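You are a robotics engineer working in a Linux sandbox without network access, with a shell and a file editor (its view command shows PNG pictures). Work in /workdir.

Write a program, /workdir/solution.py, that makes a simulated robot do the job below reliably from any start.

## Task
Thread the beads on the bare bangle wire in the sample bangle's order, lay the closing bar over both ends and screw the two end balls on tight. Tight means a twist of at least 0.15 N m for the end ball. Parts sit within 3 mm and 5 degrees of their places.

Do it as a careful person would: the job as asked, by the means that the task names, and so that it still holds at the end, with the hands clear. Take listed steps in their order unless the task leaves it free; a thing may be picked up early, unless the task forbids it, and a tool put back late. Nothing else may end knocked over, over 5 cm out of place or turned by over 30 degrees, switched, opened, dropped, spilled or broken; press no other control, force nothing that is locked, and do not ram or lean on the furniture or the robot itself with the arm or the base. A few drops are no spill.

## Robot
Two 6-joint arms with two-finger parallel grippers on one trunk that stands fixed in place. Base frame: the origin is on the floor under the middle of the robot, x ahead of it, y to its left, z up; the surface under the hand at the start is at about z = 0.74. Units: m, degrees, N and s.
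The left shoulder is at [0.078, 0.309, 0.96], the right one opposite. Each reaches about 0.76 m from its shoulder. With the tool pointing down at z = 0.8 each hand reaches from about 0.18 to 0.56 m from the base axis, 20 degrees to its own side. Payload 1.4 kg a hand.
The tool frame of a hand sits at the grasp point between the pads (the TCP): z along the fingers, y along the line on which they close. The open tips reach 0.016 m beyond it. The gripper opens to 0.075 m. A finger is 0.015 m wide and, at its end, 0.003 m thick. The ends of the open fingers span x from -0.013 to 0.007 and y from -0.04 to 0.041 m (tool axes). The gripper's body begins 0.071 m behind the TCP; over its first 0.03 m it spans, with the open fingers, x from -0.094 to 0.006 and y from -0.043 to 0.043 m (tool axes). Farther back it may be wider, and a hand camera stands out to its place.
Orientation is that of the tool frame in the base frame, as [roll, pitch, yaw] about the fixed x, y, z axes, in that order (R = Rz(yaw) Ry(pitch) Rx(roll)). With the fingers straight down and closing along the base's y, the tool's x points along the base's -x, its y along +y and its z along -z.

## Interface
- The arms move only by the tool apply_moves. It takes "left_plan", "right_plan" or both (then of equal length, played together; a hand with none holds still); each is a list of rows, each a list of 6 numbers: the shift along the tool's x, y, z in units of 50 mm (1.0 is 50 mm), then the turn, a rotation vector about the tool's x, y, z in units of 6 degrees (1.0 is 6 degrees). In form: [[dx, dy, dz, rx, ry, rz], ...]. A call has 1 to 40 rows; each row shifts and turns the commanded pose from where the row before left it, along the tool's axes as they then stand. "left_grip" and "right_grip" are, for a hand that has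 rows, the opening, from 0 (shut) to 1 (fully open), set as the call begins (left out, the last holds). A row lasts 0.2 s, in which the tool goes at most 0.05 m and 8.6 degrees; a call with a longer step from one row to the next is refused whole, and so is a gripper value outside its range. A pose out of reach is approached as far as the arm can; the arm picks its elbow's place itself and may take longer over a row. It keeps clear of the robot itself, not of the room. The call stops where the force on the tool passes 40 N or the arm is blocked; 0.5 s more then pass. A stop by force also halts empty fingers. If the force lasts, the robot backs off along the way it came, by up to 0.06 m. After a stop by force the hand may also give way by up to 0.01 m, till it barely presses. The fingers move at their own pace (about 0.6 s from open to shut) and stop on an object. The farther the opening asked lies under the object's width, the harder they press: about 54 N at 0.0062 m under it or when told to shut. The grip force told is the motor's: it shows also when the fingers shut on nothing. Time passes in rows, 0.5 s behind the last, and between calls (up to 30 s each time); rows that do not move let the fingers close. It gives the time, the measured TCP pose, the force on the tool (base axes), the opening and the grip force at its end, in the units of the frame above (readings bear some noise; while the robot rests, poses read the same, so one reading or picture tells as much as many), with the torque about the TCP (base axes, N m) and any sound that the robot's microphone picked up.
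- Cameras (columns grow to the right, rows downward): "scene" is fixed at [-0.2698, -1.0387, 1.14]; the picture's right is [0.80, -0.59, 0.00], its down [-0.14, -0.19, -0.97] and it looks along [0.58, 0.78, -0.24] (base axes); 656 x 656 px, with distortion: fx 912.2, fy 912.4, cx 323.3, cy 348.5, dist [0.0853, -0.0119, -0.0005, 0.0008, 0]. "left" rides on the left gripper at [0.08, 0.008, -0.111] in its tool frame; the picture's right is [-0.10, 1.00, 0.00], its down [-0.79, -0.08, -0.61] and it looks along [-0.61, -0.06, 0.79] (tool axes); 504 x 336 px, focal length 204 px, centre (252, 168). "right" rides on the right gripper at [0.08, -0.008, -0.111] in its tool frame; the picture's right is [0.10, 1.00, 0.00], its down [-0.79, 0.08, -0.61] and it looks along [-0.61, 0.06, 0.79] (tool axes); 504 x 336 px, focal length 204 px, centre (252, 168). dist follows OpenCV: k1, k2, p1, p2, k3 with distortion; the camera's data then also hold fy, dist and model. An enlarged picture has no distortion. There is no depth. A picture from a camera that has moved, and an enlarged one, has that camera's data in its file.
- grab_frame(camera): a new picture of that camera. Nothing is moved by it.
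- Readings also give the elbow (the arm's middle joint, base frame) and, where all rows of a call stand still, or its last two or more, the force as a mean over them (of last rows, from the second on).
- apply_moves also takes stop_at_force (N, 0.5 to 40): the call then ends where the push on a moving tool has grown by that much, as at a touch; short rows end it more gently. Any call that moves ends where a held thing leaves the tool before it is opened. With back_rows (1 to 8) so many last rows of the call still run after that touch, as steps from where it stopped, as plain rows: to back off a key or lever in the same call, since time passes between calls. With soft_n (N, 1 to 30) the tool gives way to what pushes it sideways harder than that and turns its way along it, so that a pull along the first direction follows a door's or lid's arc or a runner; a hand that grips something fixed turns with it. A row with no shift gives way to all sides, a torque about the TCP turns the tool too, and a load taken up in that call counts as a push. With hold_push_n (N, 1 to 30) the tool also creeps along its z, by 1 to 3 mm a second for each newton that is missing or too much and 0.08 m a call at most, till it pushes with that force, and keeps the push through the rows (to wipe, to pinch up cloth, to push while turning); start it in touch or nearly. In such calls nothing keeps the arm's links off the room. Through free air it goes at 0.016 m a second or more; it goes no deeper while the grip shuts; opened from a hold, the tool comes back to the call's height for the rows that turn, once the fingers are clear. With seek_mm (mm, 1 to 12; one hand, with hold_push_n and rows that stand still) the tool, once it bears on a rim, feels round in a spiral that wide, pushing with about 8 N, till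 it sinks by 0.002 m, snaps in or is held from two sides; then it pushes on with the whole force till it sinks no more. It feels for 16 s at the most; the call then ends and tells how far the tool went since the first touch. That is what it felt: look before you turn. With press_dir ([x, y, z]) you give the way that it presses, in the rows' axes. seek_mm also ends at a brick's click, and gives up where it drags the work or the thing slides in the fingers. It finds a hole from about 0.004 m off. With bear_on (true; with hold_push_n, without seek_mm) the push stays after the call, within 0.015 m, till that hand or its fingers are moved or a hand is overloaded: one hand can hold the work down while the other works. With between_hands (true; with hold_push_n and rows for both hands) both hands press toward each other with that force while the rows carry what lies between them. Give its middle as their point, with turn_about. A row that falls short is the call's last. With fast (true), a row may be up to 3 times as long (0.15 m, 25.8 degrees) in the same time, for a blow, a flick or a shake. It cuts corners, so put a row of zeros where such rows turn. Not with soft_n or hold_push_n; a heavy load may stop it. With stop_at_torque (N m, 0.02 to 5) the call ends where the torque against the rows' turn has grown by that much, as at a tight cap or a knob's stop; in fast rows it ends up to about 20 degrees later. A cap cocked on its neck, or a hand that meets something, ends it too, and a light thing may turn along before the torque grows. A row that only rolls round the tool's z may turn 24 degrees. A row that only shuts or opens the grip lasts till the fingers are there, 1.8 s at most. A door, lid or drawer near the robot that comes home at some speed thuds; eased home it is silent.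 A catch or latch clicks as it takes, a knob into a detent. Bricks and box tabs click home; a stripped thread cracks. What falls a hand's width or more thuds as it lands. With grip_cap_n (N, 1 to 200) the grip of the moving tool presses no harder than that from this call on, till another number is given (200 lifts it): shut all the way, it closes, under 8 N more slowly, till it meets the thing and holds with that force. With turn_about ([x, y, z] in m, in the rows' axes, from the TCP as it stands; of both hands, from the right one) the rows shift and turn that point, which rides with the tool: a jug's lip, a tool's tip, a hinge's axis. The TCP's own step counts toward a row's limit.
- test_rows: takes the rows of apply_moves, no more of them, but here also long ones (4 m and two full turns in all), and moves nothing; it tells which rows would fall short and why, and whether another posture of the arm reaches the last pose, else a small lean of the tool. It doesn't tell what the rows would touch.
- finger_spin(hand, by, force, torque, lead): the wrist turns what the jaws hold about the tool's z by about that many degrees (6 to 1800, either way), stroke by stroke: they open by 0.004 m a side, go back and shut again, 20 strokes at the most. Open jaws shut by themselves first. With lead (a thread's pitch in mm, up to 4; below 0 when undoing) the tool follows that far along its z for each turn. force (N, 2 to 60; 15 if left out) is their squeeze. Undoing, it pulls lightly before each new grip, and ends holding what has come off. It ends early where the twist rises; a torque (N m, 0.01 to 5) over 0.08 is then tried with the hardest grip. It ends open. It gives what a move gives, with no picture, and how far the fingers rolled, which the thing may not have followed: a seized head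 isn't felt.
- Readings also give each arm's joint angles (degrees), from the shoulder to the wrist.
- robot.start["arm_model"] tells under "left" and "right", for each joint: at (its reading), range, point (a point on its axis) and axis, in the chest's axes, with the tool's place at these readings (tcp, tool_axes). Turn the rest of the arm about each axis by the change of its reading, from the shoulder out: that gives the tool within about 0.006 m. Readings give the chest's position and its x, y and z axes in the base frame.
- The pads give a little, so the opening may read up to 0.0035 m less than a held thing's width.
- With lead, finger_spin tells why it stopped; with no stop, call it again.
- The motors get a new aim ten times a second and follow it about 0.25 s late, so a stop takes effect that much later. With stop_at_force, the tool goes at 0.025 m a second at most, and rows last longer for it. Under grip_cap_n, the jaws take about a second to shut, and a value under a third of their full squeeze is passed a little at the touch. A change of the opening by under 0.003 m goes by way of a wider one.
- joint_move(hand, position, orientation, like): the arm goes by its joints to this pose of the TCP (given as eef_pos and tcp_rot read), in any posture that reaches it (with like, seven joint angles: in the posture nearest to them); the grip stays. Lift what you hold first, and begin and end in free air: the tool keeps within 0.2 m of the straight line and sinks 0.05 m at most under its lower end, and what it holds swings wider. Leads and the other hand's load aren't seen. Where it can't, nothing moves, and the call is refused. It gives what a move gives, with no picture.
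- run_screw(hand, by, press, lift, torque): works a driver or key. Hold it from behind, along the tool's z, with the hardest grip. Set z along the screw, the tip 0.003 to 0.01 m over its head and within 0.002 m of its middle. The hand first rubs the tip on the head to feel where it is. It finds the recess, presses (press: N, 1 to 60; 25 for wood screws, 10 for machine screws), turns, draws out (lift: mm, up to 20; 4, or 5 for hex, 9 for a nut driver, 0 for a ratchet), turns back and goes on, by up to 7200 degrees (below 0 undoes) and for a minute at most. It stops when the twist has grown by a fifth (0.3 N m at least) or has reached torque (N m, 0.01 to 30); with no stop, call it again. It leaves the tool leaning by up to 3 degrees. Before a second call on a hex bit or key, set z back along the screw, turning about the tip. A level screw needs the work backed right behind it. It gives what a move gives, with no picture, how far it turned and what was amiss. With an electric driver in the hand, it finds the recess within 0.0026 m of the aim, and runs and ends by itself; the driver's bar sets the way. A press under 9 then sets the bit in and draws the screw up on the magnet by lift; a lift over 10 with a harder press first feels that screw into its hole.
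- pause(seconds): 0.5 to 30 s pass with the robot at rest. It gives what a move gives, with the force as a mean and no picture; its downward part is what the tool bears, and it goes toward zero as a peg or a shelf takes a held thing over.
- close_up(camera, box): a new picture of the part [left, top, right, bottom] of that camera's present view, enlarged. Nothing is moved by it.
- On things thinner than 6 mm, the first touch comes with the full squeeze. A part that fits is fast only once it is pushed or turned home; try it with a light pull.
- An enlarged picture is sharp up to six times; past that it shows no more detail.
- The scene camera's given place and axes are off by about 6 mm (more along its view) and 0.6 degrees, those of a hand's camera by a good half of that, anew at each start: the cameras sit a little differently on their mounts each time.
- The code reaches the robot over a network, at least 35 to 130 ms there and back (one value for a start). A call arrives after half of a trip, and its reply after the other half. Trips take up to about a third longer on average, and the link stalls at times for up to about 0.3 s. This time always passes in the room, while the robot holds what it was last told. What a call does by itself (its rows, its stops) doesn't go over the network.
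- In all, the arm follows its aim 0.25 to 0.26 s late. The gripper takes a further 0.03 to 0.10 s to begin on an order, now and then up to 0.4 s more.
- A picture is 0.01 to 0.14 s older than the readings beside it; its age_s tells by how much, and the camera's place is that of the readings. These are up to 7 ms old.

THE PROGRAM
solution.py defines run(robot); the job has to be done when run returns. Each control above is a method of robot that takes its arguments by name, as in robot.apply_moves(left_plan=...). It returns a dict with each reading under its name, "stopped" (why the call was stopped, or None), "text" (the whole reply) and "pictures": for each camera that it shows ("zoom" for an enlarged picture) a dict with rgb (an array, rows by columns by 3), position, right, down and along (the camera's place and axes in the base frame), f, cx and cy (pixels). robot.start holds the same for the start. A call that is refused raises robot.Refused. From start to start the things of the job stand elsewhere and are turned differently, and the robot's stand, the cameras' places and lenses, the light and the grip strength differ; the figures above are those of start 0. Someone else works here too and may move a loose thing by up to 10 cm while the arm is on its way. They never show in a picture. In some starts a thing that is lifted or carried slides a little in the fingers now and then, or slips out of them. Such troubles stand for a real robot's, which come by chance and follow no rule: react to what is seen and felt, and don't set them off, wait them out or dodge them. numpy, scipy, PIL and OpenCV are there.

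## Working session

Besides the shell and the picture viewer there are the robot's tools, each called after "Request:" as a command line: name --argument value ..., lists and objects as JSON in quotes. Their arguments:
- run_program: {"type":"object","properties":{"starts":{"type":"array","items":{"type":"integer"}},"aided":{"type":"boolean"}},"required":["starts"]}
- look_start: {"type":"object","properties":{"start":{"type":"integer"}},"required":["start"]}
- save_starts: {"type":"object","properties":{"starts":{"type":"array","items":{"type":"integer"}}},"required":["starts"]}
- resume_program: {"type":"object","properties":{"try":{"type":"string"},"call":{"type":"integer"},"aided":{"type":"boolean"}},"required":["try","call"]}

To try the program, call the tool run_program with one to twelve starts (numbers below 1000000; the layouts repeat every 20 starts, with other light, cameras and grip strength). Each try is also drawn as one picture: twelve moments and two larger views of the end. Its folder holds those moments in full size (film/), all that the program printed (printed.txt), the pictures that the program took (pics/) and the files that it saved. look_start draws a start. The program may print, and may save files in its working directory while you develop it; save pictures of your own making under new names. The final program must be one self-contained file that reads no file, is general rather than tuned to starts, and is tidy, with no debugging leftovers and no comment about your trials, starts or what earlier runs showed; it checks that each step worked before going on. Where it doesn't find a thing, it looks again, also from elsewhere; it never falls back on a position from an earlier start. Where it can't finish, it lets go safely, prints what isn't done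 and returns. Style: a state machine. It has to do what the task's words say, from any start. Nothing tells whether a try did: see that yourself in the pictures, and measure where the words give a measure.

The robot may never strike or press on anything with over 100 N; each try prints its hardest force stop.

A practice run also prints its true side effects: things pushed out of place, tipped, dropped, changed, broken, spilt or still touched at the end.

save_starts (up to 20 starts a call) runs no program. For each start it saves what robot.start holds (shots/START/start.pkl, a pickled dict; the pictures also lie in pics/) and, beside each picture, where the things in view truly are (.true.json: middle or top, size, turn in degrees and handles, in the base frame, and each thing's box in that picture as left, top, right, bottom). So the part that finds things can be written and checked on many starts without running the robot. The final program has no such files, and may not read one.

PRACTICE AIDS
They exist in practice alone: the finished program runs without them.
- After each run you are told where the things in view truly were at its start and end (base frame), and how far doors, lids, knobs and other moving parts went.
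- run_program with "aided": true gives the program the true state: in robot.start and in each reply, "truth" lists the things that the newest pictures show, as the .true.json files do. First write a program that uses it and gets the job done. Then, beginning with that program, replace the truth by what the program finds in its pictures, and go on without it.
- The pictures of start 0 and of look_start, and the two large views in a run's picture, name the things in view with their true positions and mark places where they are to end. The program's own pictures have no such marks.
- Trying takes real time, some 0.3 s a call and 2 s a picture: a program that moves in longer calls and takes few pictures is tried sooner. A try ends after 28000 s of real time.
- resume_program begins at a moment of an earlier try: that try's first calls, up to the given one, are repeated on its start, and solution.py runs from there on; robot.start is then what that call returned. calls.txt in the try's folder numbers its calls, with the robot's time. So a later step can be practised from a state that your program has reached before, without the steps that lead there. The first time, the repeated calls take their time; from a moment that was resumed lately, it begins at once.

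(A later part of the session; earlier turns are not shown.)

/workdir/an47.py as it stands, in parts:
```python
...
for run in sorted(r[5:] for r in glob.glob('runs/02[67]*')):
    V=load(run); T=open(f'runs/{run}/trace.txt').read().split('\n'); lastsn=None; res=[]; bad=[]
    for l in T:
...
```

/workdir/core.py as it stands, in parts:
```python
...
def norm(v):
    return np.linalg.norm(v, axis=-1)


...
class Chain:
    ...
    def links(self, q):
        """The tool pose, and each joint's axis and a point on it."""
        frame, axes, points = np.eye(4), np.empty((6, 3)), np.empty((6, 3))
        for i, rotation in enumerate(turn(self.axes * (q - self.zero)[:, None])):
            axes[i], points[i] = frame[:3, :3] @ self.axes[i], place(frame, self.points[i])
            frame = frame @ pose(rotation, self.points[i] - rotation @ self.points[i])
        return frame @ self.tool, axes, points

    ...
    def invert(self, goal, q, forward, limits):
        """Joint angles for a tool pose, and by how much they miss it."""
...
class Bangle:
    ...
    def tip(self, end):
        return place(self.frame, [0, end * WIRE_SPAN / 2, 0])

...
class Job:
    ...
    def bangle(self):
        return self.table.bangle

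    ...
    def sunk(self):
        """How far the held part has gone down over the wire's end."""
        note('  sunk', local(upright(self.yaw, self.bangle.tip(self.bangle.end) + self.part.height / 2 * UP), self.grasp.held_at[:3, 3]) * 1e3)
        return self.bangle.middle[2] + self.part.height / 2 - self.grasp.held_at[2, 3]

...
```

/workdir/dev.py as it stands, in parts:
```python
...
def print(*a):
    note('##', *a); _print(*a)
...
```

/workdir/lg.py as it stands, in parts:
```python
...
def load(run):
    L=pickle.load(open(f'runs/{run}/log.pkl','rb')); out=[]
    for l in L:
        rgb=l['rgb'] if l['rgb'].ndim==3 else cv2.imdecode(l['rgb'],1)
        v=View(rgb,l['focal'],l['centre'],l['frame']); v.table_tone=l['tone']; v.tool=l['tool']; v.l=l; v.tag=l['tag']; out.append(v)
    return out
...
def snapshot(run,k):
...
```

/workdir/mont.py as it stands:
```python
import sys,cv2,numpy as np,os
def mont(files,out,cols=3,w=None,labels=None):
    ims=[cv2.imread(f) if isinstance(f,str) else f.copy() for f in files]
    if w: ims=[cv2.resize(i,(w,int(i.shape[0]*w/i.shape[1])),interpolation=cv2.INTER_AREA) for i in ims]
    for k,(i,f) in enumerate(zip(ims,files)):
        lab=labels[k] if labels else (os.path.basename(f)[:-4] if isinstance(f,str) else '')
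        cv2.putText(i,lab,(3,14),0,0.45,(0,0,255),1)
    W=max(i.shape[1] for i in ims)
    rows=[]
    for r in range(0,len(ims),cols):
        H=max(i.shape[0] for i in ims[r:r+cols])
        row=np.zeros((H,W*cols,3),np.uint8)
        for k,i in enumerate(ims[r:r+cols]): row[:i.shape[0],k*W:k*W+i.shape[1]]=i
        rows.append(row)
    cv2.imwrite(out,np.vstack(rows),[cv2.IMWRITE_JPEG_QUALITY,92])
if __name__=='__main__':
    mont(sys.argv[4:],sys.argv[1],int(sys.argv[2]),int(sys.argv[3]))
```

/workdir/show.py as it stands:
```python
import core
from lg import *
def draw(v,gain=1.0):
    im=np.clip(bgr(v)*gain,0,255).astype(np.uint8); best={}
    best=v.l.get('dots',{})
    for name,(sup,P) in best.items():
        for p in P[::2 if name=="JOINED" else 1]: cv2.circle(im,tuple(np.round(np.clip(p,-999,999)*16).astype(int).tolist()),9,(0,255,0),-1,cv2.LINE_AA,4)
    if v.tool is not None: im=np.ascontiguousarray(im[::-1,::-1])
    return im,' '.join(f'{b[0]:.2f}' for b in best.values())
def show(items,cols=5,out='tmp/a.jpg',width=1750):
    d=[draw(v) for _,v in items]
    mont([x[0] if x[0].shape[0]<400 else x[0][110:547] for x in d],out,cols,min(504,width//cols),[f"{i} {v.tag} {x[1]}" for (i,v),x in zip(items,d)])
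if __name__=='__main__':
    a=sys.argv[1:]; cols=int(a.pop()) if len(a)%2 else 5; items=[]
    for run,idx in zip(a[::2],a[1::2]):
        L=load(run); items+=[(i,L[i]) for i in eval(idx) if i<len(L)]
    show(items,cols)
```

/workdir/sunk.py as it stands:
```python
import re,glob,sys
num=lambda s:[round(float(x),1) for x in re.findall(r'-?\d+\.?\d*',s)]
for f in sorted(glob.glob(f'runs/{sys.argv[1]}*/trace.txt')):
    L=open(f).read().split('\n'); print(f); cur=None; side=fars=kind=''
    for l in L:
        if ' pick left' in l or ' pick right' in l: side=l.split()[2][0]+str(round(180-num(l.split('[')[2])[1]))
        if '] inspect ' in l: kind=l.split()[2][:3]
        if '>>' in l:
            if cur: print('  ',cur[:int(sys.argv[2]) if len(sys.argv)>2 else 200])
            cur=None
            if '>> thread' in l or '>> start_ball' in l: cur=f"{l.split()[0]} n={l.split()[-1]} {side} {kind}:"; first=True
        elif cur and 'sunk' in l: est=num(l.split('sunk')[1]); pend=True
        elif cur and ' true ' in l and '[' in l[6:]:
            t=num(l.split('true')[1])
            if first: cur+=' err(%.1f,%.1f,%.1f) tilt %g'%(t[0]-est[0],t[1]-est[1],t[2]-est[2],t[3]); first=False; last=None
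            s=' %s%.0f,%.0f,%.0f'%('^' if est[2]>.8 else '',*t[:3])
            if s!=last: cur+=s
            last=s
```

```bash
cd /workdir && cat > an49.py <<'E'
from lg import *
import re
rows=[]
for run in sorted(r[5:] for r in glob.glob('runs/02[4-8]*')):
    try: job=snapshot(run,3)
    except Exception as e: print(run,repr(e)); continue
    L=pickle.load(open(f'runs/{run}/log.pkl','rb')); T=open(f'runs/{run}/trace.txt').read().split('\n'); arms={a.side:a for a in job.arms}
    print(run,*[f'{a.side[0]} off4 {np.degrees(a.errors[3]):.1f} shift {a.errors[9:12]*1e3}' for a in job.arms])
    st=None
    for l in T:
        if '>>' in l: st=l.split()[2]; k=0
        if st=='pick' and '  fit ' in l:
            i=int(l[1:l.index(']')]); a=arms[L[i]['side']]; q=L[i]['joints']; qp=a.invert(L[i]['tool'],q,a.nominal,a.limits)[0]
            v=[float(x) for x in re.findall(r'-?\d+\.\d+',l)]
            rows.append((run,i,k,np.degrees(q[2]),np.degrees(qp-q),v[0],norm(v[1:4]))); k+=1
for r in sorted(rows,key=lambda r:-abs(r[4][2]))[:45]: print(r[0],r[1],r[2],f'q3 {r[3]:.1f}',r[4],f'sup {r[5]:.2f} shift {r[6]:.1f}')
E
python3 an49.py
```

```text
024_start100 l off4 -0.2 shift [-4.16  0.64  3.40] r off4 2.3 shift [ 9.81 -0.17  3.41]
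024_start103 l off4 -4.3 shift [-18.56   4.36   5.09] r off4 2.0 shift [11.74 -0.53  3.36]
024_start111 l off4 -1.5 shift [-2.47  2.18  6.79] r off4 -1.8 shift [-4.84 -6.54  5.87]
024_start114 l off4 1.8 shift [ 8.19  1.20 -0.38] r off4 -2.4 shift [-8.80 -4.33  4.97]
025_start0 FileNotFoundError(2, 'No such file or directory')
026_start100 l off4 -0.4 shift [-4.31  0.81  2.57] r off4 1.9 shift [ 9.47  0.20  4.05]
026_start107 l off4 -4.2 shift [-15.43   9.87   1.77] r off4 4.4 shift [15.98  3.94 -0.38]
026_start111 l off4 -1.0 shift [-2.48  0.03  3.33] r off4 -1.9 shift [-4.53 -3.74  4.55]
026_start117 l off4 -2.7 shift [-2.94  8.06  7.61] r off4 -0.7 shift [-4.05 -2.15  2.56]
027_start110 l off4 3.5 shift [ 7.72  1.92 -2.79] r off4 3.7 shift [13.64 -1.40 -6.40]
027_start112 l off4 1.6 shift [ 6.93 -0.57 -0.56] r off4 0.6 shift [ 1.57 -1.57 -3.15]
027_start113 l off4 2.1 shift [ 9.13  1.36 -5.98] r off4 0.2 shift [-2.55  1.03 -1.14]
027_start118 l off4 1.8 shift [ 6.41  0.46 -4.38] r off4 2.2 shift [ 8.32 -3.43 -3.48]
028_start201 l off4 -0.7 shift [-4.99 -0.79 -0.86] r off4 1.1 shift [ 2.15  0.30 -4.89]
028_start202 l off4 0.1 shift [-2.31  0.40 -6.95] r off4 4.8 shift [15.31  3.53 -5.84]
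028_start203 l off4 -3.8 shift [-17.27   4.42   0.70] r off4 2.4 shift [12.00 -0.48 -1.73]
028_start205 l off4 -1.2 shift [-3.41 -2.28  3.73] r off4 -5.7 shift [-21.09  -4.34  -0.13]
028_start206 l off4 -0.4 shift [-2.66 -0.03 -4.71] r off4 0.1 shift [-0.81  3.56  0.46]
028_start207 l off4 -4.1 shift [-15.49   8.66   1.62] r off4 4.8 shift [15.89  4.88 -5.48]
028_start211 l off4 -0.1 shift [-1.69 -1.04 -3.86] r off4 -0.2 shift [-3.69 -3.23 -4.99]
028_start214 l off4 2.3 shift [ 8.91  1.09 -5.82] r off4 -1.0 shift [-8.13 -3.73 -5.59]
028_start205 125 0 q3 28.1 [  0.29 -11.09  23.14 -17.70  -0.68  -1.46] sup 0.16 shift 12.4
028_start205 160 0 q3 28.4 [  0.34 -10.96  22.92 -17.59  -0.65  -1.43] sup 0.14 shift 8.2
028_start205 193 0 q3 28.7 [  0.33 -10.92  22.72 -17.44  -0.66  -1.44] sup 0.12 shift 8.7
028_start205 81 2 q3 29.5 [  0.35 -10.54  22.27 -17.35  -0.63  -1.43] sup 0.83 shift 8.3
028_start205 80 1 q3 30.1 [  0.35 -10.45  21.95 -17.12  -0.63  -1.43] sup 0.17 shift 1.8
024_start103 94 0 q3 29.8 [  0.33 -10.06  20.40 -13.83   1.81  -0.51] sup 0.84 shift 3.7
028_start205 79 0 q3 34.2 [  0.36  -9.48  19.71 -15.86  -0.63  -1.42] sup 0.90 shift 8.2
028_start203 87 0 q3 32.0 [  0.29  -8.98  18.34 -13.06   1.16  -1.04] sup 0.82 shift 2.4
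024_start103 96 2 q3 35.7 [  0.32  -8.60  17.74 -12.64   1.81  -0.52] sup 0.80 shift 0.8
028_start203 89 2 q3 34.3 [  0.29  -8.30  17.25 -12.65   1.16  -1.04] sup 0.81 shift 0.7
028_start203 88 1 q3 36.1 [  0.29  -7.96  16.44 -12.20   1.16  -1.04] sup 0.83 shift 1.3
024_start103 95 1 q3 39.8 [  0.33  -7.82  16.01 -11.69   1.81  -0.51] sup 0.79 shift 1.6
024_start103 204 0 q3 42.1 [  0.76  -7.27  14.80 -11.03   2.12  -0.21] sup 0.89 shift 6.1
024_start103 205 1 q3 43.5 [  0.76  -7.05  14.46 -10.92   2.12  -0.22] sup 0.88 shift 0.7
028_start207 99 0 q3 47.6 [ -0.22   8.31 -14.26  11.26   0.15  -3.35] sup 0.77 shift 6.3
028_start207 101 2 q3 48.3 [ -0.24   8.18 -14.24  11.35   0.14  -3.36] sup 0.69 shift 1.3
028_start207 100 1 q3 48.5 [ -0.23   8.09 -13.97  11.19   0.14  -3.35] sup 0.68 shift 1.9
024_start103 206 2 q3 45.9 [  0.76  -6.67  13.82 -10.65   2.13  -0.21] sup 0.98 shift 2.1
028_start203 156 0 q3 43.5 [  0.69  -6.55  13.41 -10.56   1.45  -0.76] sup 0.96 shift 2.9
028_start203 157 1 q3 44.3 [  0.69  -6.36  13.22 -10.56   1.45  -0.76] sup 0.93 shift 1.1
026_start107 307 1 q3 46.7 [ -0.34  -6.05  13.08 -10.86  -1.45   1.48] sup 0.78 shift 0.8
026_start107 308 2 q3 46.9 [ -0.34  -5.97  13.06 -10.91  -1.45   1.49] sup 0.51 shift 2.8
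026_start107 306 0 q3 46.8 [ -0.33  -6.14  13.04 -10.73  -1.45   1.49] sup 0.74 shift 4.9
028_start207 51 0 q3 45.7 [ -0.31  -6.02  12.98 -10.69  -1.51   1.37] sup 0.79 shift 3.5
028_start207 52 1 q3 46.1 [ -0.31  -5.89  12.90 -10.75  -1.52   1.36] sup 0.72 shift 1.4
026_start107 360 0 q3 48.2 [ -0.27   7.19 -12.79  11.05   0.41  -3.22] sup 0.88 shift 4.5
028_start203 158 2 q3 46.1 [  0.69  -6.06  12.71 -10.35   1.46  -0.76] sup 0.99 shift 1.4
028_start207 53 2 q3 46.8 [ -0.31  -5.73  12.71 -10.72  -1.51   1.36] sup 0.67 shift 0.6
026_start107 361 1 q3 49.2 [ -0.28   6.87 -12.26  10.84   0.40  -3.23] sup 0.80 shift 1.3
026_start107 362 2 q3 49.4 [ -0.29   6.76 -12.13  10.81   0.39  -3.23] sup 0.65 shift 1.5
028_start207 92 1 q3 51.6 [  0.92   7.01 -11.52   9.67   0.87  -2.47] sup 0.82 shift 0.8
028_start202 96 1 q3 53.6 [  0.09   6.53 -11.06   9.48   0.64   0.64] sup 0.82 shift 1.1
028_start207 93 2 q3 53.4 [  0.92   6.74 -11.06   9.47   0.87  -2.47] sup 0.79 shift 0.7
028_start202 97 2 q3 54.0 [  0.09   6.49 -11.05   9.52   0.64   0.64] sup 0.80 shift 2.1
028_start207 91 0 q3 52.9 [  0.93   6.72 -10.81   9.23   0.87  -2.46] sup 0.85 shift 3.0
028_start202 95 0 q3 54.4 [  0.09   6.35 -10.54   9.15   0.64   0.64] sup 0.78 shift 7.2
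024_start103 67 0 q3 55.8 [-0.60 -5.22 10.46 -8.70  1.21 -1.22] sup 0.91 shift 4.8
024_start103 69 2 q3 58.2 [-0.61 -4.95 10.21 -8.73  1.20 -1.23] sup 0.83 shift 1.1
024_start103 68 1 q3 57.9 [-0.61 -5.00 10.19 -8.66  1.21 -1.23] sup 0.87 shift 0.6
028_start214 127 0 q3 38.3 [ -0.11   5.77 -10.09   6.63  -2.30  -0.13] sup 0.71 shift 2.3
028_start214 129 2 q3 39.8 [-0.12  5.59 -9.79  6.52 -2.30 -0.14] sup 0.56 shift 2.7
028_start203 63 0 q3 54.8 [-0.51 -4.77  9.77 -8.73  0.65 -1.66] sup 0.89 shift 3.1
028_start214 128 1 q3 39.7 [-0.12  5.53 -9.64  6.42 -2.31 -0.14] sup 0.65 shift 0.4
028_start203 64 1 q3 56.8 [-0.51 -4.55  9.44 -8.62  0.64 -1.65] sup 0.89 shift 1.1
028_start203 65 2 q3 57.3 [-0.52 -4.45  9.36 -8.64  0.64 -1.66] sup 0.90 shift 0.6
```

```bash
cd /workdir && for r in 202:163:176 207:143:162 211:186:203; do IFS=: read s a b <<< $r; echo == $s; awk -v a=$a -v b=$b '{i=substr($1,2)+0} i>=a && i<=b' runs/028_start$s/trace.txt | grep -E 'inspect end|pick (left|right)|fit|!!|##|set \[|held' | cut -c1-150; done; python3 show.py 028_start202 "[167,168,169]" 028_start207 "[148,149,150]" 028_start211 "[193,194,195,196]" 5
```

```text
== 202
[163]   fit 0.85 [-0.29  0.39 -0.06] [ 1.52 -0.04 11.33] [-0.78 -0.44  2.65]
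[164] held 0.514 [ 2.49 -0.11 12.25] [-0.00  0.00 -0.00] 0.015
[164] set [ 0.38 -1.35 -1.05]
[166] inspect end ball 0.91 [ 341.74    3.50  745.80] [ 0.50 -0.86  0.00]
[166] pick right [ 125.00  145.00  180.00] [  0.22   0.00  11.20] 0.032
[167]   fit 0.95 [-0.09  0.58  1.14] [-15.96   0.80  33.81] [ 0.08  0.05  1.33]
[167] !! settle the right forearm leant on something, up to 7 N
[167] !! settle the right forearm leant on something, up to 11 N
[167] !! settle the right forearm leant on something, up to 11 N
[167] !! settle the right forearm leant on something, up to 12 N
[167] !! settle the right forearm leant on something, up to 12 N
[168]   fit 0.796 [-1.59 -1.82 -1.78] [-12.98 -12.09  29.29] [ 0.68  0.39  1.40]
[168] !! settle the right forearm leant on something, up to 16 N
[168] !! settle the right forearm leant on something, up to 18 N
[168] !! settle the right forearm leant on something, up to 18 N
[168] !! settle the right forearm leant on something, up to 17 N
[168] !! settle the right forearm leant on something, up to 15 N
[169]   fit 0.602 [-0.39 -0.32 -0.86] [-10.60 -14.67  27.26] [-0.04  0.04  1.95]
[169] ## pick: the fingers missed the end ball
[169] !! nudge the right forearm leant on something, up to 16 N
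[171] inspect end ball 0.782 [341.72  -0.88 746.27] [ 0.52 -0.86  0.00]
[171] pick right [ 108.43  145.00  180.00] [  0.22   0.00  11.20] 0.032
[172]   fit 0.96 [ 1.84  4.89  0.60] [-11.51   6.15  40.59] [-0.63 -0.38  0.19]
[173]   fit 0.95 [-0.71  0.07  0.55] [-9.06 -1.28 21.37] [-0.06 -0.04  0.44]
[174]   fit 0.949 [ 0.47 -0.73 -0.31] [-0.52  0.33 10.44] [-0.02 -0.01  0.38]
[175] held 0.827 [ 0.68  0.09  9.78] [-0.00  0.00 -0.00] 0.015
== 207
[143]   fit 0.832 [-0.12  0.84 -0.64] [ 11.16   0.48  22.07] [-0.97 -0.15 -1.48]
[144]   fit 0.741 [-0.03 -0.56  1.12] [-0.13  0.70 10.86] [-1.39 -0.23 -1.80]
[145] held 0.471 [  1.86   0.44  10.95] [ 0.00 -0.00  0.00] 0.015
[145] set [ 1.98 -0.84 -1.05]
[147] inspect end ball 0.99 [340.87  -4.03 746.46] [ 0.69 -0.73  0.00]
[147] pick right [ 126.57  145.00  180.00] [  0.22   0.00  11.20] 0.032
[148]   fit 0.96 [-0.33 -1.12  0.65] [-17.38  -0.57  36.70] [ 0.00  0.00  0.09]
[148] !! settle the right forearm leant on something, up to 9 N
[148] !! settle the right forearm leant on something, up to 13 N
[148] !! settle the right forearm leant on something, up to 14 N
[148] !! settle the right forearm leant on something, up to 13 N
[148] !! settle the right forearm leant on something, up to 13 N
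[149]   fit 0.704 [-1.55 -0.90 -1.67] [-12.04 -13.21  32.07] [ 0.81  0.81  0.29]
[149] !! settle the right forearm leant on something, up to 19 N
[149] !! settle the right forearm leant on something, up to 21 N
[149] !! settle the right forearm leant on something, up to 20 N
[149] !! settle the right forearm leant on something, up to 21 N
[149] !! settle the right forearm leant on something, up to 20 N
[150]   fit 0.776 [-0.55 -0.36 -1.63] [-10.26 -15.76  30.54] [ 0.21  0.19  0.19]
[150] ## pick: the fingers missed the end ball
[150] !! nudge the right forearm leant on something, up to 17 N
[152] inspect end ball 0.99 [340.77  -4.35 746.58] [ 0.69 -0.73  0.00]
[152] pick right [ 135.00  145.00  180.00] [  0.22   0.00  11.20] 0.032
[153]   fit 0.98 [-0.46 -1.22  0.91] [-18.90  -3.48  36.96] [ 0.03  0.03  0.08]
[153] !! settle the right forearm leant on something, up to 8 N
[153] !! settle the right forearm leant on something, up to 11 N
[153] !! settle the right forearm leant on something, up to 13 N
[153] !! settle the right forearm leant on something, up to 13 N
[153] !! settle the right forearm leant on something, up to 13 N
[154]   fit 0.867 [-0.92 -0.85 -2.10] [-12.80 -11.34  33.39] [ 0.51  0.48  0.14]
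[154] !! settle the right forearm leant on something, up to 16 N
[154] !! settle the right forearm leant on something, up to 18 N
[154] !! settle the right forearm leant on something, up to 18 N
[154] !! settle the right forearm leant on something, up to 19 N
[154] !! settle the right forearm leant on something, up to 19 N
[155]   fit 0.755 [-0.39 -0.20 -1.72] [-10.40 -15.00  31.64] [ 0.20  0.19 -0.10]
[155] ## pick: the fingers missed the end ball
[155] !! nudge the right forearm leant on something, up to 17 N
[157] inspect end ball 0.99 [341.19  -4.67 746.51] [ 0.69 -0.73 -0.00]
[157] pick right [ 136.31  140.00    0.00] [  1.05   0.00  11.20] 0.032
[158]   fit 0.92 [ 1.44 -1.97 -1.42] [22.41 -1.66 32.82] [ 0.59  0.57  0.73]
[159]   fit 0.966 [-0.63 -0.13 -0.82] [  9.42   0.72  20.90] [ 1.40  1.32  0.41]
[160]   fit 0.852 [ 0.09 -0.15  0.26] [ 1.28 -0.74 11.20] [ 1.61  1.52  0.47]
[161] held 0.784 [ 0.88  0.03  9.55] [ 0.00  0.00 -0.00] 0.015
[161] set [-1.26  1.02  0.48]
== 211
[187] inspect end ball 0.734 [611.49 -32.10 745.12] [-0.00 -0.00 -1.00]
[187] pick left [-65.30 130.00   0.00] [  1.89   0.00  11.20] 0.032
[188]   fit 0.852 [ 0.55  3.84 -0.03] [ 26.31   2.56  28.72] [-0.76 -0.07 -0.00]
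[189]   fit 0.82 [-0.01 -0.38  0.39] [11.09 -0.83 18.40] [-0.78 -0.13  0.00]
[190]   fit 0.665 [-0.66 -0.24 -0.27] [ 3.21 -0.92 11.33] [-0.85 -0.11 -0.02]
[191] held 0.566 [ 3.04 -0.09 10.69] [ 0.00  0.00  0.00] 0.015
[191] set [-0.85 -0.62  1.15]
[193] inspect end ball 0.828 [ 341.64    2.19  746.11] [ 0.52  0.86  0.00]
[193] pick left [-123.69  145.00 -180.00] [  0.22   0.00  11.20] 0.032
[193] !! travel the left forearm leant on something, up to 9 N
[194]   fit 1.0 [ 1.19 -3.54  2.61] [-15.55   7.73  47.39] [-0.13  0.08 -0.45]
[194] !! settle the left forearm leant on something, up to 13 N
[194] !! settle the left forearm leant on something, up to 16 N
[194] !! settle the left forearm leant on something, up to 16 N
[194] !! settle the left forearm leant on something, up to 13 N
[194] !! settle the left forearm leant on something, up to 11 N
[195]   fit 0.592 [-1.81  2.09 -1.11] [-16.31  19.42  27.90] [-0.06  0.04 -0.35]
[195] !! settle the left forearm leant on something, up to 18 N
[195] !! settle the left forearm leant on something, up to 18 N
[195] !! settle the left forearm leant on something, up to 18 N
[195] !! settle the left forearm leant on something, up to 17 N
[195] !! settle the left forearm leant on something, up to 17 N
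[196]   fit 0.531 [ 0.25  0.53 -0.64] [-14.78  23.15  25.55] [-0.03  0.02 -0.11]
[196] ## pick: the fingers missed the end ball
[196] !! nudge the left forearm leant on something, up to 17 N
[198] inspect end ball 0.84 [342.50  -1.83 746.57] [ 0.51  0.86  0.00]
[198] pick left [-113.43  145.00 -180.00] [  0.22   0.00  11.20] 0.032
[199]   fit 0.99 [ 1.65 -0.26  3.17] [-15.98  -4.14  30.90] [-0.53  0.31 -1.05]
[200]   fit 1.0 [ 0.19  0.68 -0.21] [-7.75  2.90 22.48] [-0.58  0.34 -1.05]
[201]   fit 1.0 [ 0.31 -0.26  0.71] [ 0.36 -0.51 10.77] [-0.66  0.39 -1.16]
[202] held 0.724 [ 0.07 -0.08 11.05] [ 0.00  0.00 -0.00] 0.015
```

View /workdir/tmp/a.jpg

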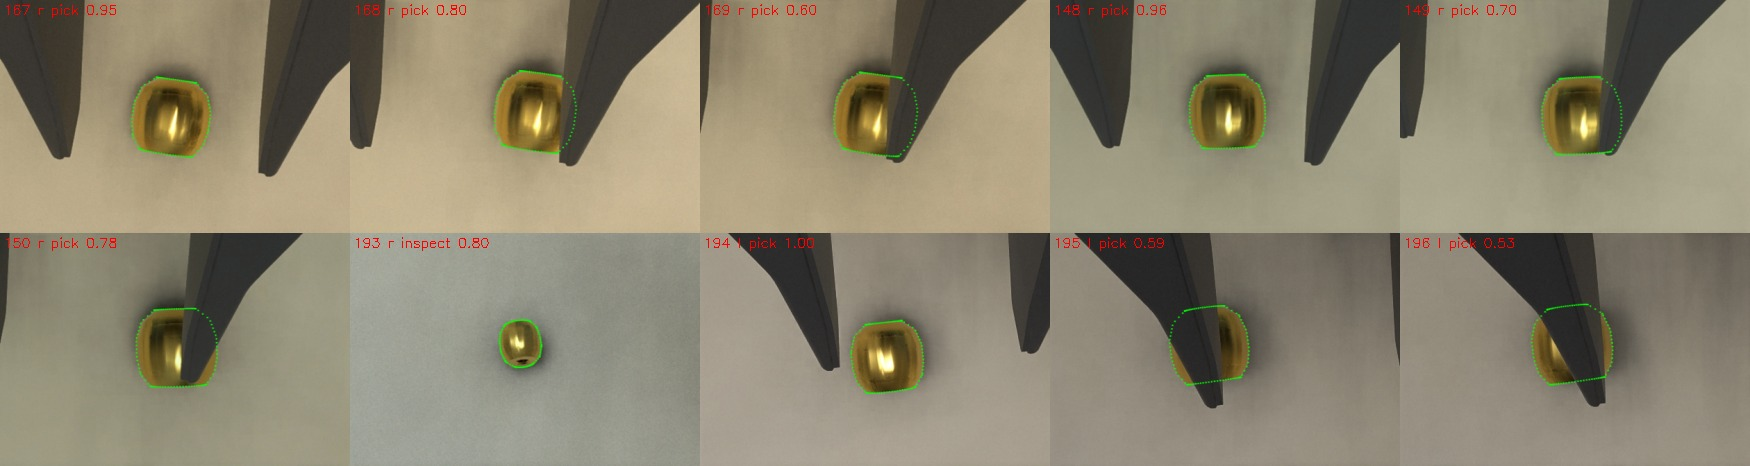

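```bash
cd /workdir && cat resume.py; cat > an50.py <<'E'
from lg import *
for run,idx in (('028_start202',(167,168,169,174)),('028_start207',(148,150,155)),('028_start211',(194,196,201))):
    job=snapshot(run,140); arms={a.side:a for a in job.arms}; L=pickle.load(open(f'runs/{run}/log.pkl','rb'))
    print(run,job.bangle.tip(1),job.bangle.tip(-1))
    for i in idx:
        a=arms[L[i]['side']]; q=L[i]['joints']; qp=a.invert(L[i]['tool'],q,a.nominal,a.limits+[-.3,.3])[0]
        t,ax,p=a.links(qp); print(i,np.degrees(qp),*(np.round(p[2:]*1e3).astype(int)))
a=job.arms[0]; t,ax,p=a.links(np.radians([0,0,90,0,90,0])); print(p*1e3,ax,t)
E
python3 an50.py; grep -E '>> (recover|pick)' runs/028_start211/trace.txt | tail -4
```

```text
# python3 resume.py RUN SNAP [STATE] [extra files] : builds solution.py that resumes from that snapshot
import sys,pickle,base64,subprocess
run,k=sys.argv[1],int(sys.argv[2]); c,name,b=pickle.load(open(f'runs/{run}/snaps.pkl','rb'))[k]
st=[a for a in sys.argv[3:] if not a.endswith('.py')]
open('tmp/res.py','w').write(f"RESUME={base64.b64encode(b)!r}\nCALLS[0]={c}\nSTATE={st[0] if st else None!r}\n")
subprocess.run(['python3','build.py','dev.py','tmp/res.py']+[a for a in sys.argv[3:] if a.endswith('.py')]); print('call',c,name)
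028_start202 [ 0.49 -0.01  0.86] [ 0.50 -0.08  0.86]
167 [ 28.13  49.39  94.39  40.91  55.84  81.37] [ 254 -196 1132] [ 425 -105  970] [454 -89 893] [408 -92 867]
168 [ 28.00  50.77  93.81  37.92  55.17  81.37] [ 258 -195 1127] [ 427 -105  962] [459 -88 887] [413 -89 859]
169 [ 27.98  50.81  94.58  35.82  55.27  80.78] [ 258 -195 1127] [ 425 -106  960] [458 -88 885] [413 -89 857]
174 [  27.91   46.33  110.81   16.40   55.35  101.63] [ 246 -201 1142] [ 379 -131  940] [ 421 -109  871] [ 380 -108  838]
028_start207 [ 0.50 -0.01  0.87] [ 0.50 -0.08  0.87]
148 [ 27.02  49.23  93.84  43.26  55.89  77.96] [ 256 -200 1132] [ 430 -112  973] [457 -97 895] [411 -99 870]
150 [ 26.93  50.54  94.28  37.88  55.60  77.98] [ 260 -199 1128] [ 429 -113  962] [461 -96 886] [416 -97 859]
155 [ 27.69  54.99  84.74  48.22  56.81  69.17] [ 269 -190 1112] [450 -95 963] [475 -82 885] [428 -85 861]
028_start211 [ 0.50  0.09  0.87] [ 0.50  0.01  0.87]
194 [ 26.31  46.86  95.94  39.57  55.00  81.53] [  251   206  1141] [ 426  119  982] [ 459  103  906] [ 413  103  879]
196 [ 28.12  49.17  96.38  32.39  55.17  82.37] [  254   196  1133] [ 420  108  964] [ 457   88  892] [ 413   88  862]
201 [  27.26   47.98  105.72   23.77   55.00   94.75] [  252   201  1137] [ 396  127  944] [ 434  107  871] [ 391  107  841]
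[[   60.00   299.90   919.10]
 [   80.02   299.90   960.00]
 [   80.00   299.86  1224.03]
 [  325.06   299.85  1283.99]
 [  399.01   299.87  1323.38]
 [  434.28   299.90  1283.95]] [[ 0.00  0.00 -1.00]
 [ 0.00  1.00  0.00]
 [ 0.00  1.00 -0.00]
 [ 0.00  1.00  0.00]
 [ 0.00 -0.00  1.00]
 [-1.00  0.00  0.00]] [[ 0.00  0.00  1.00  0.57]
 [ 0.00  1.00 -0.00  0.30]
 [-1.00  0.00  0.00  1.24]
 [ 0.00  0.00  0.00  1.00]]
[187] >> pick call 582 snap 148 t=821 real=708 14
[193] >> pick call 611 snap 154 t=873 real=738 14
[196] >> recover call 627 snap 155 t=897 real=769 14
[198] >> pick call 633 snap 159 t=907 real=780 14
```

```bash
cd /workdir && grep -h '!!' runs/02[3-8]*/trace.txt | sed -E 's/[0-9.]+//g' | cut -c1-120 | sort | uniq -c | sort -rn | head; python3 sunk.py 028 260 | grep -E 'runs|n=1[234]|(.*\^){2}'; python3 - <<'E'
import subprocess,re,numpy as np
o=subprocess.run('python3 sunk.py 02[78] 300',shell=True,capture_output=True,text=True,cwd='/workdir').stdout
for name,pat in (('bead',r'n=(?:\d|10|11) '),('bar','n=12 '),('ball','n=1[34] ')):
    e=np.array([[float(x) for x in m] for m in re.findall(pat+r'.*?err\((.*?),(.*?),(.*?)\)',o)]); print(name,len(e),e.mean(0).round(2),e.std(0).round(2))
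E
```

```text
     30 [] !! settle the right forearm leant on something, up to  N
     29 [] !! survey_views left hand out of reach, approached as far as the arm can: row  (row : joint  at its end ( is at the s
     18 [] !! settle right hand out of reach, approached as far as the arm can: row  (row : the arm would meet the robot's body;
     17 [] !! settle right hand out of reach, approached as far as the arm can: row  (row : joint  at its end ( is at the should
     15 [] !! survey_views right hand out of reach, approached as far as the arm can: row  (row : joint  at its end ( is at the 
     12 [] !! travel right hand out of reach, approached as far as the arm can: row  (row : joint  at its end ( is at the should
     11 [] !! survey_views left hand out of reach, approached as far as the arm can: row  (row : the arm can't take that pose fr
     10 [] !! settle the left forearm leant on something, up to  N
      9 [] !! travel right hand out of reach, approached as far as the arm can: row  (row : the arm would meet the robot's body;
      8 [] !! travel left hand out of reach, approached as far as the arm can: row  (row : joint  at its end ( is at the shoulde
runs/028_start201/trace.txt
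   [132] n=12 l40 pur: err(-2.5,0.0,0.1) tilt 2 ^-1,1,4 -1,-0,-6 -1,-0,-12
   [149] n=13 r35 end: err(0.5,-0.3,-1.0) tilt 1 ^0,0,0 0,0,-0
   [164] n=14 r35 end: err(0.4,1.0,1.7) tilt 1 -1,-1,2 -0,-0,-0
runs/028_start202/trace.txt
   [136] n=12 l40 pur: err(-3.3,1.2,1.3) tilt 1 ^-2,3,6 -1,-0,-6 -1,-0,-12
   [147] n=13 r40 end: err(0.5,-0.3,0.2) tilt 0 ^0,0,2 0,1,-0 0,0,-0
   [179] n=14 r35 end: err(-0.1,0.3,0.1) tilt 1 ^-2,1,2 -1,-0,-0 0,0,-0
runs/028_start203/trace.txt
   [52] n=2 l53 whi: err(2.9,-1.1,0.6) tilt 4 ^2,-1,2 2,-1,0 ^0,0,2 -1,0,-8
   [137] n=12 l40 pur: err(-2.6,0.6,0.5) tilt 1 ^-2,-0,2 -1,1,-6 -1,1,-10
   [148] n=13 r40 end: err(1.0,-0.4,-0.3) tilt 0 ^1,-1,2 0,0,-0 ^0,0,-0
   [163] n=14 l45 end: err(-0.6,0.1,-0.6) tilt 0 ^-1,1,2 0,-0,-0 -0,-0,-0
runs/028_start205/trace.txt
runs/028_start206/trace.txt
   [160] n=12 l50 pur: err(-3.5,2.0,1.8) tilt 1 ^-3,1,4 -2,3,0 -0,4,0 1,5,0 2,5,0 3,5,0 5,5,0 ^-8,1,6 -7,3,0 -6,3,0 -4,3,0 -3,3,0
   [163] n=12 l50 pur: err(-2.3,0.3,-0.1) tilt 1 -1,-0,-0 -1,-0,-8
   [174] n=13 l40 end: err(1.1,-0.3,0.4) tilt 0 0,0,-0 0,-0,-0
   [189] n=14 r40 end: err(1.4,-2.2,1.7) tilt 0 ^1,-2,4 -0,-0,-0 0,-0,-0
runs/028_start207/trace.txt
   [138] n=12 l45 pur: err(-3.9,0.1,0.2) tilt 1 ^-3,-0,2 -1,1,-0 0,-1,-8
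   [171] n=13 r40 end: err(-0.1,-0.2,0.0) tilt 0 ^1,-0,2 -0,0,-0 0,-0,-0
   [186] n=14 r40 end: err(1.7,0.6,-0.3) tilt 0 0,0,0 0,0,-0 -1,-0,-0 0,0,-0
runs/028_start211/trace.txt
   [166] n=12 l40 pur: err(-5.1,0.7,2.1) tilt 1 ^-4,1,4 -3,3,0 -2,2,0 3,3,0 4,3,0 ^-9,0,4 -7,3,0 -5,4,0 -4,4,0 -2,4,0
   [169] n=12 l40 pur: err(-4.3,0.4,1.6) tilt 1 -4,-1,2 -1,0,-4 -1,1,-10
   [180] n=13 l40 end: err(-0.5,-0.4,0.5) tilt 1 ^-1,-1,2 0,0,-0 -1,0,-0
   [206] n=14 l35 end: err(1.6,-0.5,-0.8) tilt 2 ^-0,-0,2 -0,-0,-0 ^-0,-0,-0
runs/028_start214/trace.txt
   [132] n=12 l53 pur: err(-6.6,7.0,4.5) tilt 6 ^-6,8,8 -6,8,4 -5,8,4 -4,9,4 -1,10,4 ^-12,8,6 -12,6,2 -12,7,2 -11,7,2 -8,9,4 -8,10,4
   [141] n=12 l40 pur: err(-1.6,0.7,1.9) tilt 1 ^-1,1,4 -0,2,-0 1,1,-0 1,1,-6 1,0,-12
   [162] n=13 l45 end: err(0.5,0.3,0.8) tilt 0 ^0,0,2 0,0,-0 -1,-1,-0
   [182] n=14 r53 end: err(-0.6,-0.6,0.8) tilt 0 ^-1,-1,4 -1,0,-0
bead 139 [0.11 0.05 0.35] [0.68 0.55 0.65]
bar 14 [-3.54  1.03  1.24] [1.27 1.74 1.23]
ball 19 [ 0.83 -0.21  0.12] [1.   0.7  0.89]
```

```bash
cd /workdir && awk '{i=substr($1,2)+0} i>=126 && i<=141' runs/028_start214/trace.txt | grep -v -E 'sunk|true|above' | cut -c1-150; python3 show.py 028_start214 "range(126,141)" 5
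```

```text
[126] bar 0.737 [ 671.48  430.71  755.73] 67.25
[126] >> plan call 398 snap 113 t=539 real=449 12
[126] >> pick call 398 snap 114 t=539 real=449 12
[126] pick left [  67.25  127.00    0.00] [  2.36   0.00  11.36] 0.032
[127]   fit 0.711 [-0.00 -0.62 -2.20] [ 27.04   0.17  27.45] [ 0.52 -0.18  0.58]
[128]   fit 0.652 [-0.04  0.26  0.32] [ 10.47   0.26  20.71] [-0.16 -0.48 -0.10]
[129]   fit 0.563 [ 0.25  2.68 -0.07] [  1.01   1.02  14.57] [ 1.12  0.50  0.23]
[129] >> lift call 405 snap 115 t=548 real=455 12
[130] held 0.431 [ 0.67 -0.93  9.83] [-0.70  0.84 -2.03] 0.015
[130] >> line_up call 408 snap 116 t=550 real=458 12
[131] wire 0.599 [ 499.23   48.40  864.12] -0.399
[131] held 0.871 [ 1.90 -3.52 11.51] [ 0.92  3.51 -3.33] 0.015
[132] wire 0.535 [ 499.65   49.33  863.09] -0.291
[132] held 0.825 [ 3.13 -7.63 14.23] [ 0.06  3.00 -4.84] 0.015
[132] >> thread call 413 snap 117 t=560 real=469 12
[132] ## thread: the closing bar does not go on the wire
[132] >> recover call 435 snap 118 t=587 real=503 12
[132] >> lift call 436 snap 119 t=588 real=504 12
[133] held 0.295 [  3.53 -10.75  14.10] [-0.51  0.76 -4.10] 0.015
[133] ## lift: the closing bar is not in the fingers as it was
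[133] >> recover call 439 snap 120 t=591 real=506 12
[133] >> lift call 440 snap 121 t=592 real=507 12
[134] held 0.982 [ 2.72 -7.66 14.81] [-0.87  0.37 -0.04] 0.015
[134] >> set_down call 442 snap 122 t=594 real=509 12
[134] set [-1.63  0.26 -1.48]
[134] >> choose call 447 snap 123 t=603 real=516 12
[134] >> inspect_bar call 447 snap 124 t=603 real=516 12
[135] bar 0.912 [ 342.02    9.01  741.60] -47.164
[135] >> plan call 449 snap 125 t=607 real=518 12
[135] >> pick call 449 snap 126 t=607 real=518 12
[135] pick left [-47.16 140.00   0.00] [  4.87   0.00  13.87] 0.032
[136]   fit 0.912 [-1.20 -0.37 -0.97] [25.68 -0.37 39.79] [-0.72  0.79 -0.28]
[137]   fit 0.861 [-0.08  0.91 -0.12] [10.45 -0.29 21.75] [-0.06  0.19  0.11]
[138]   fit 0.867 [-0.46  0.35 -0.50] [ 5.23 -0.24 14.09] [ 0.03 -0.07  0.02]
[138] >> lift call 459 snap 127 t=620 real=526 12
[139] held 0.699 [ 3.54 -0.73 16.27] [ 0.21 -0.58 -0.99] 0.015
[139] >> line_up call 462 snap 128 t=622 real=528 12
[140] wire 0.632 [ 499.47   48.73  865.16] -0.591
[140] held 0.64 [ 4.16 -0.64 15.36] [-0.02  0.31 -0.08] 0.015
[141] wire 0.652 [ 499.55   48.37  864.46] -0.594
[141] held 0.681 [ 4.31 -0.61 15.16] [ 0.01  0.02  0.00] 0.015
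[141] >> thread call 468 snap 129 t=630 real=536 12
[141] >> check call 478 snap 130 t=642 real=549 12
```

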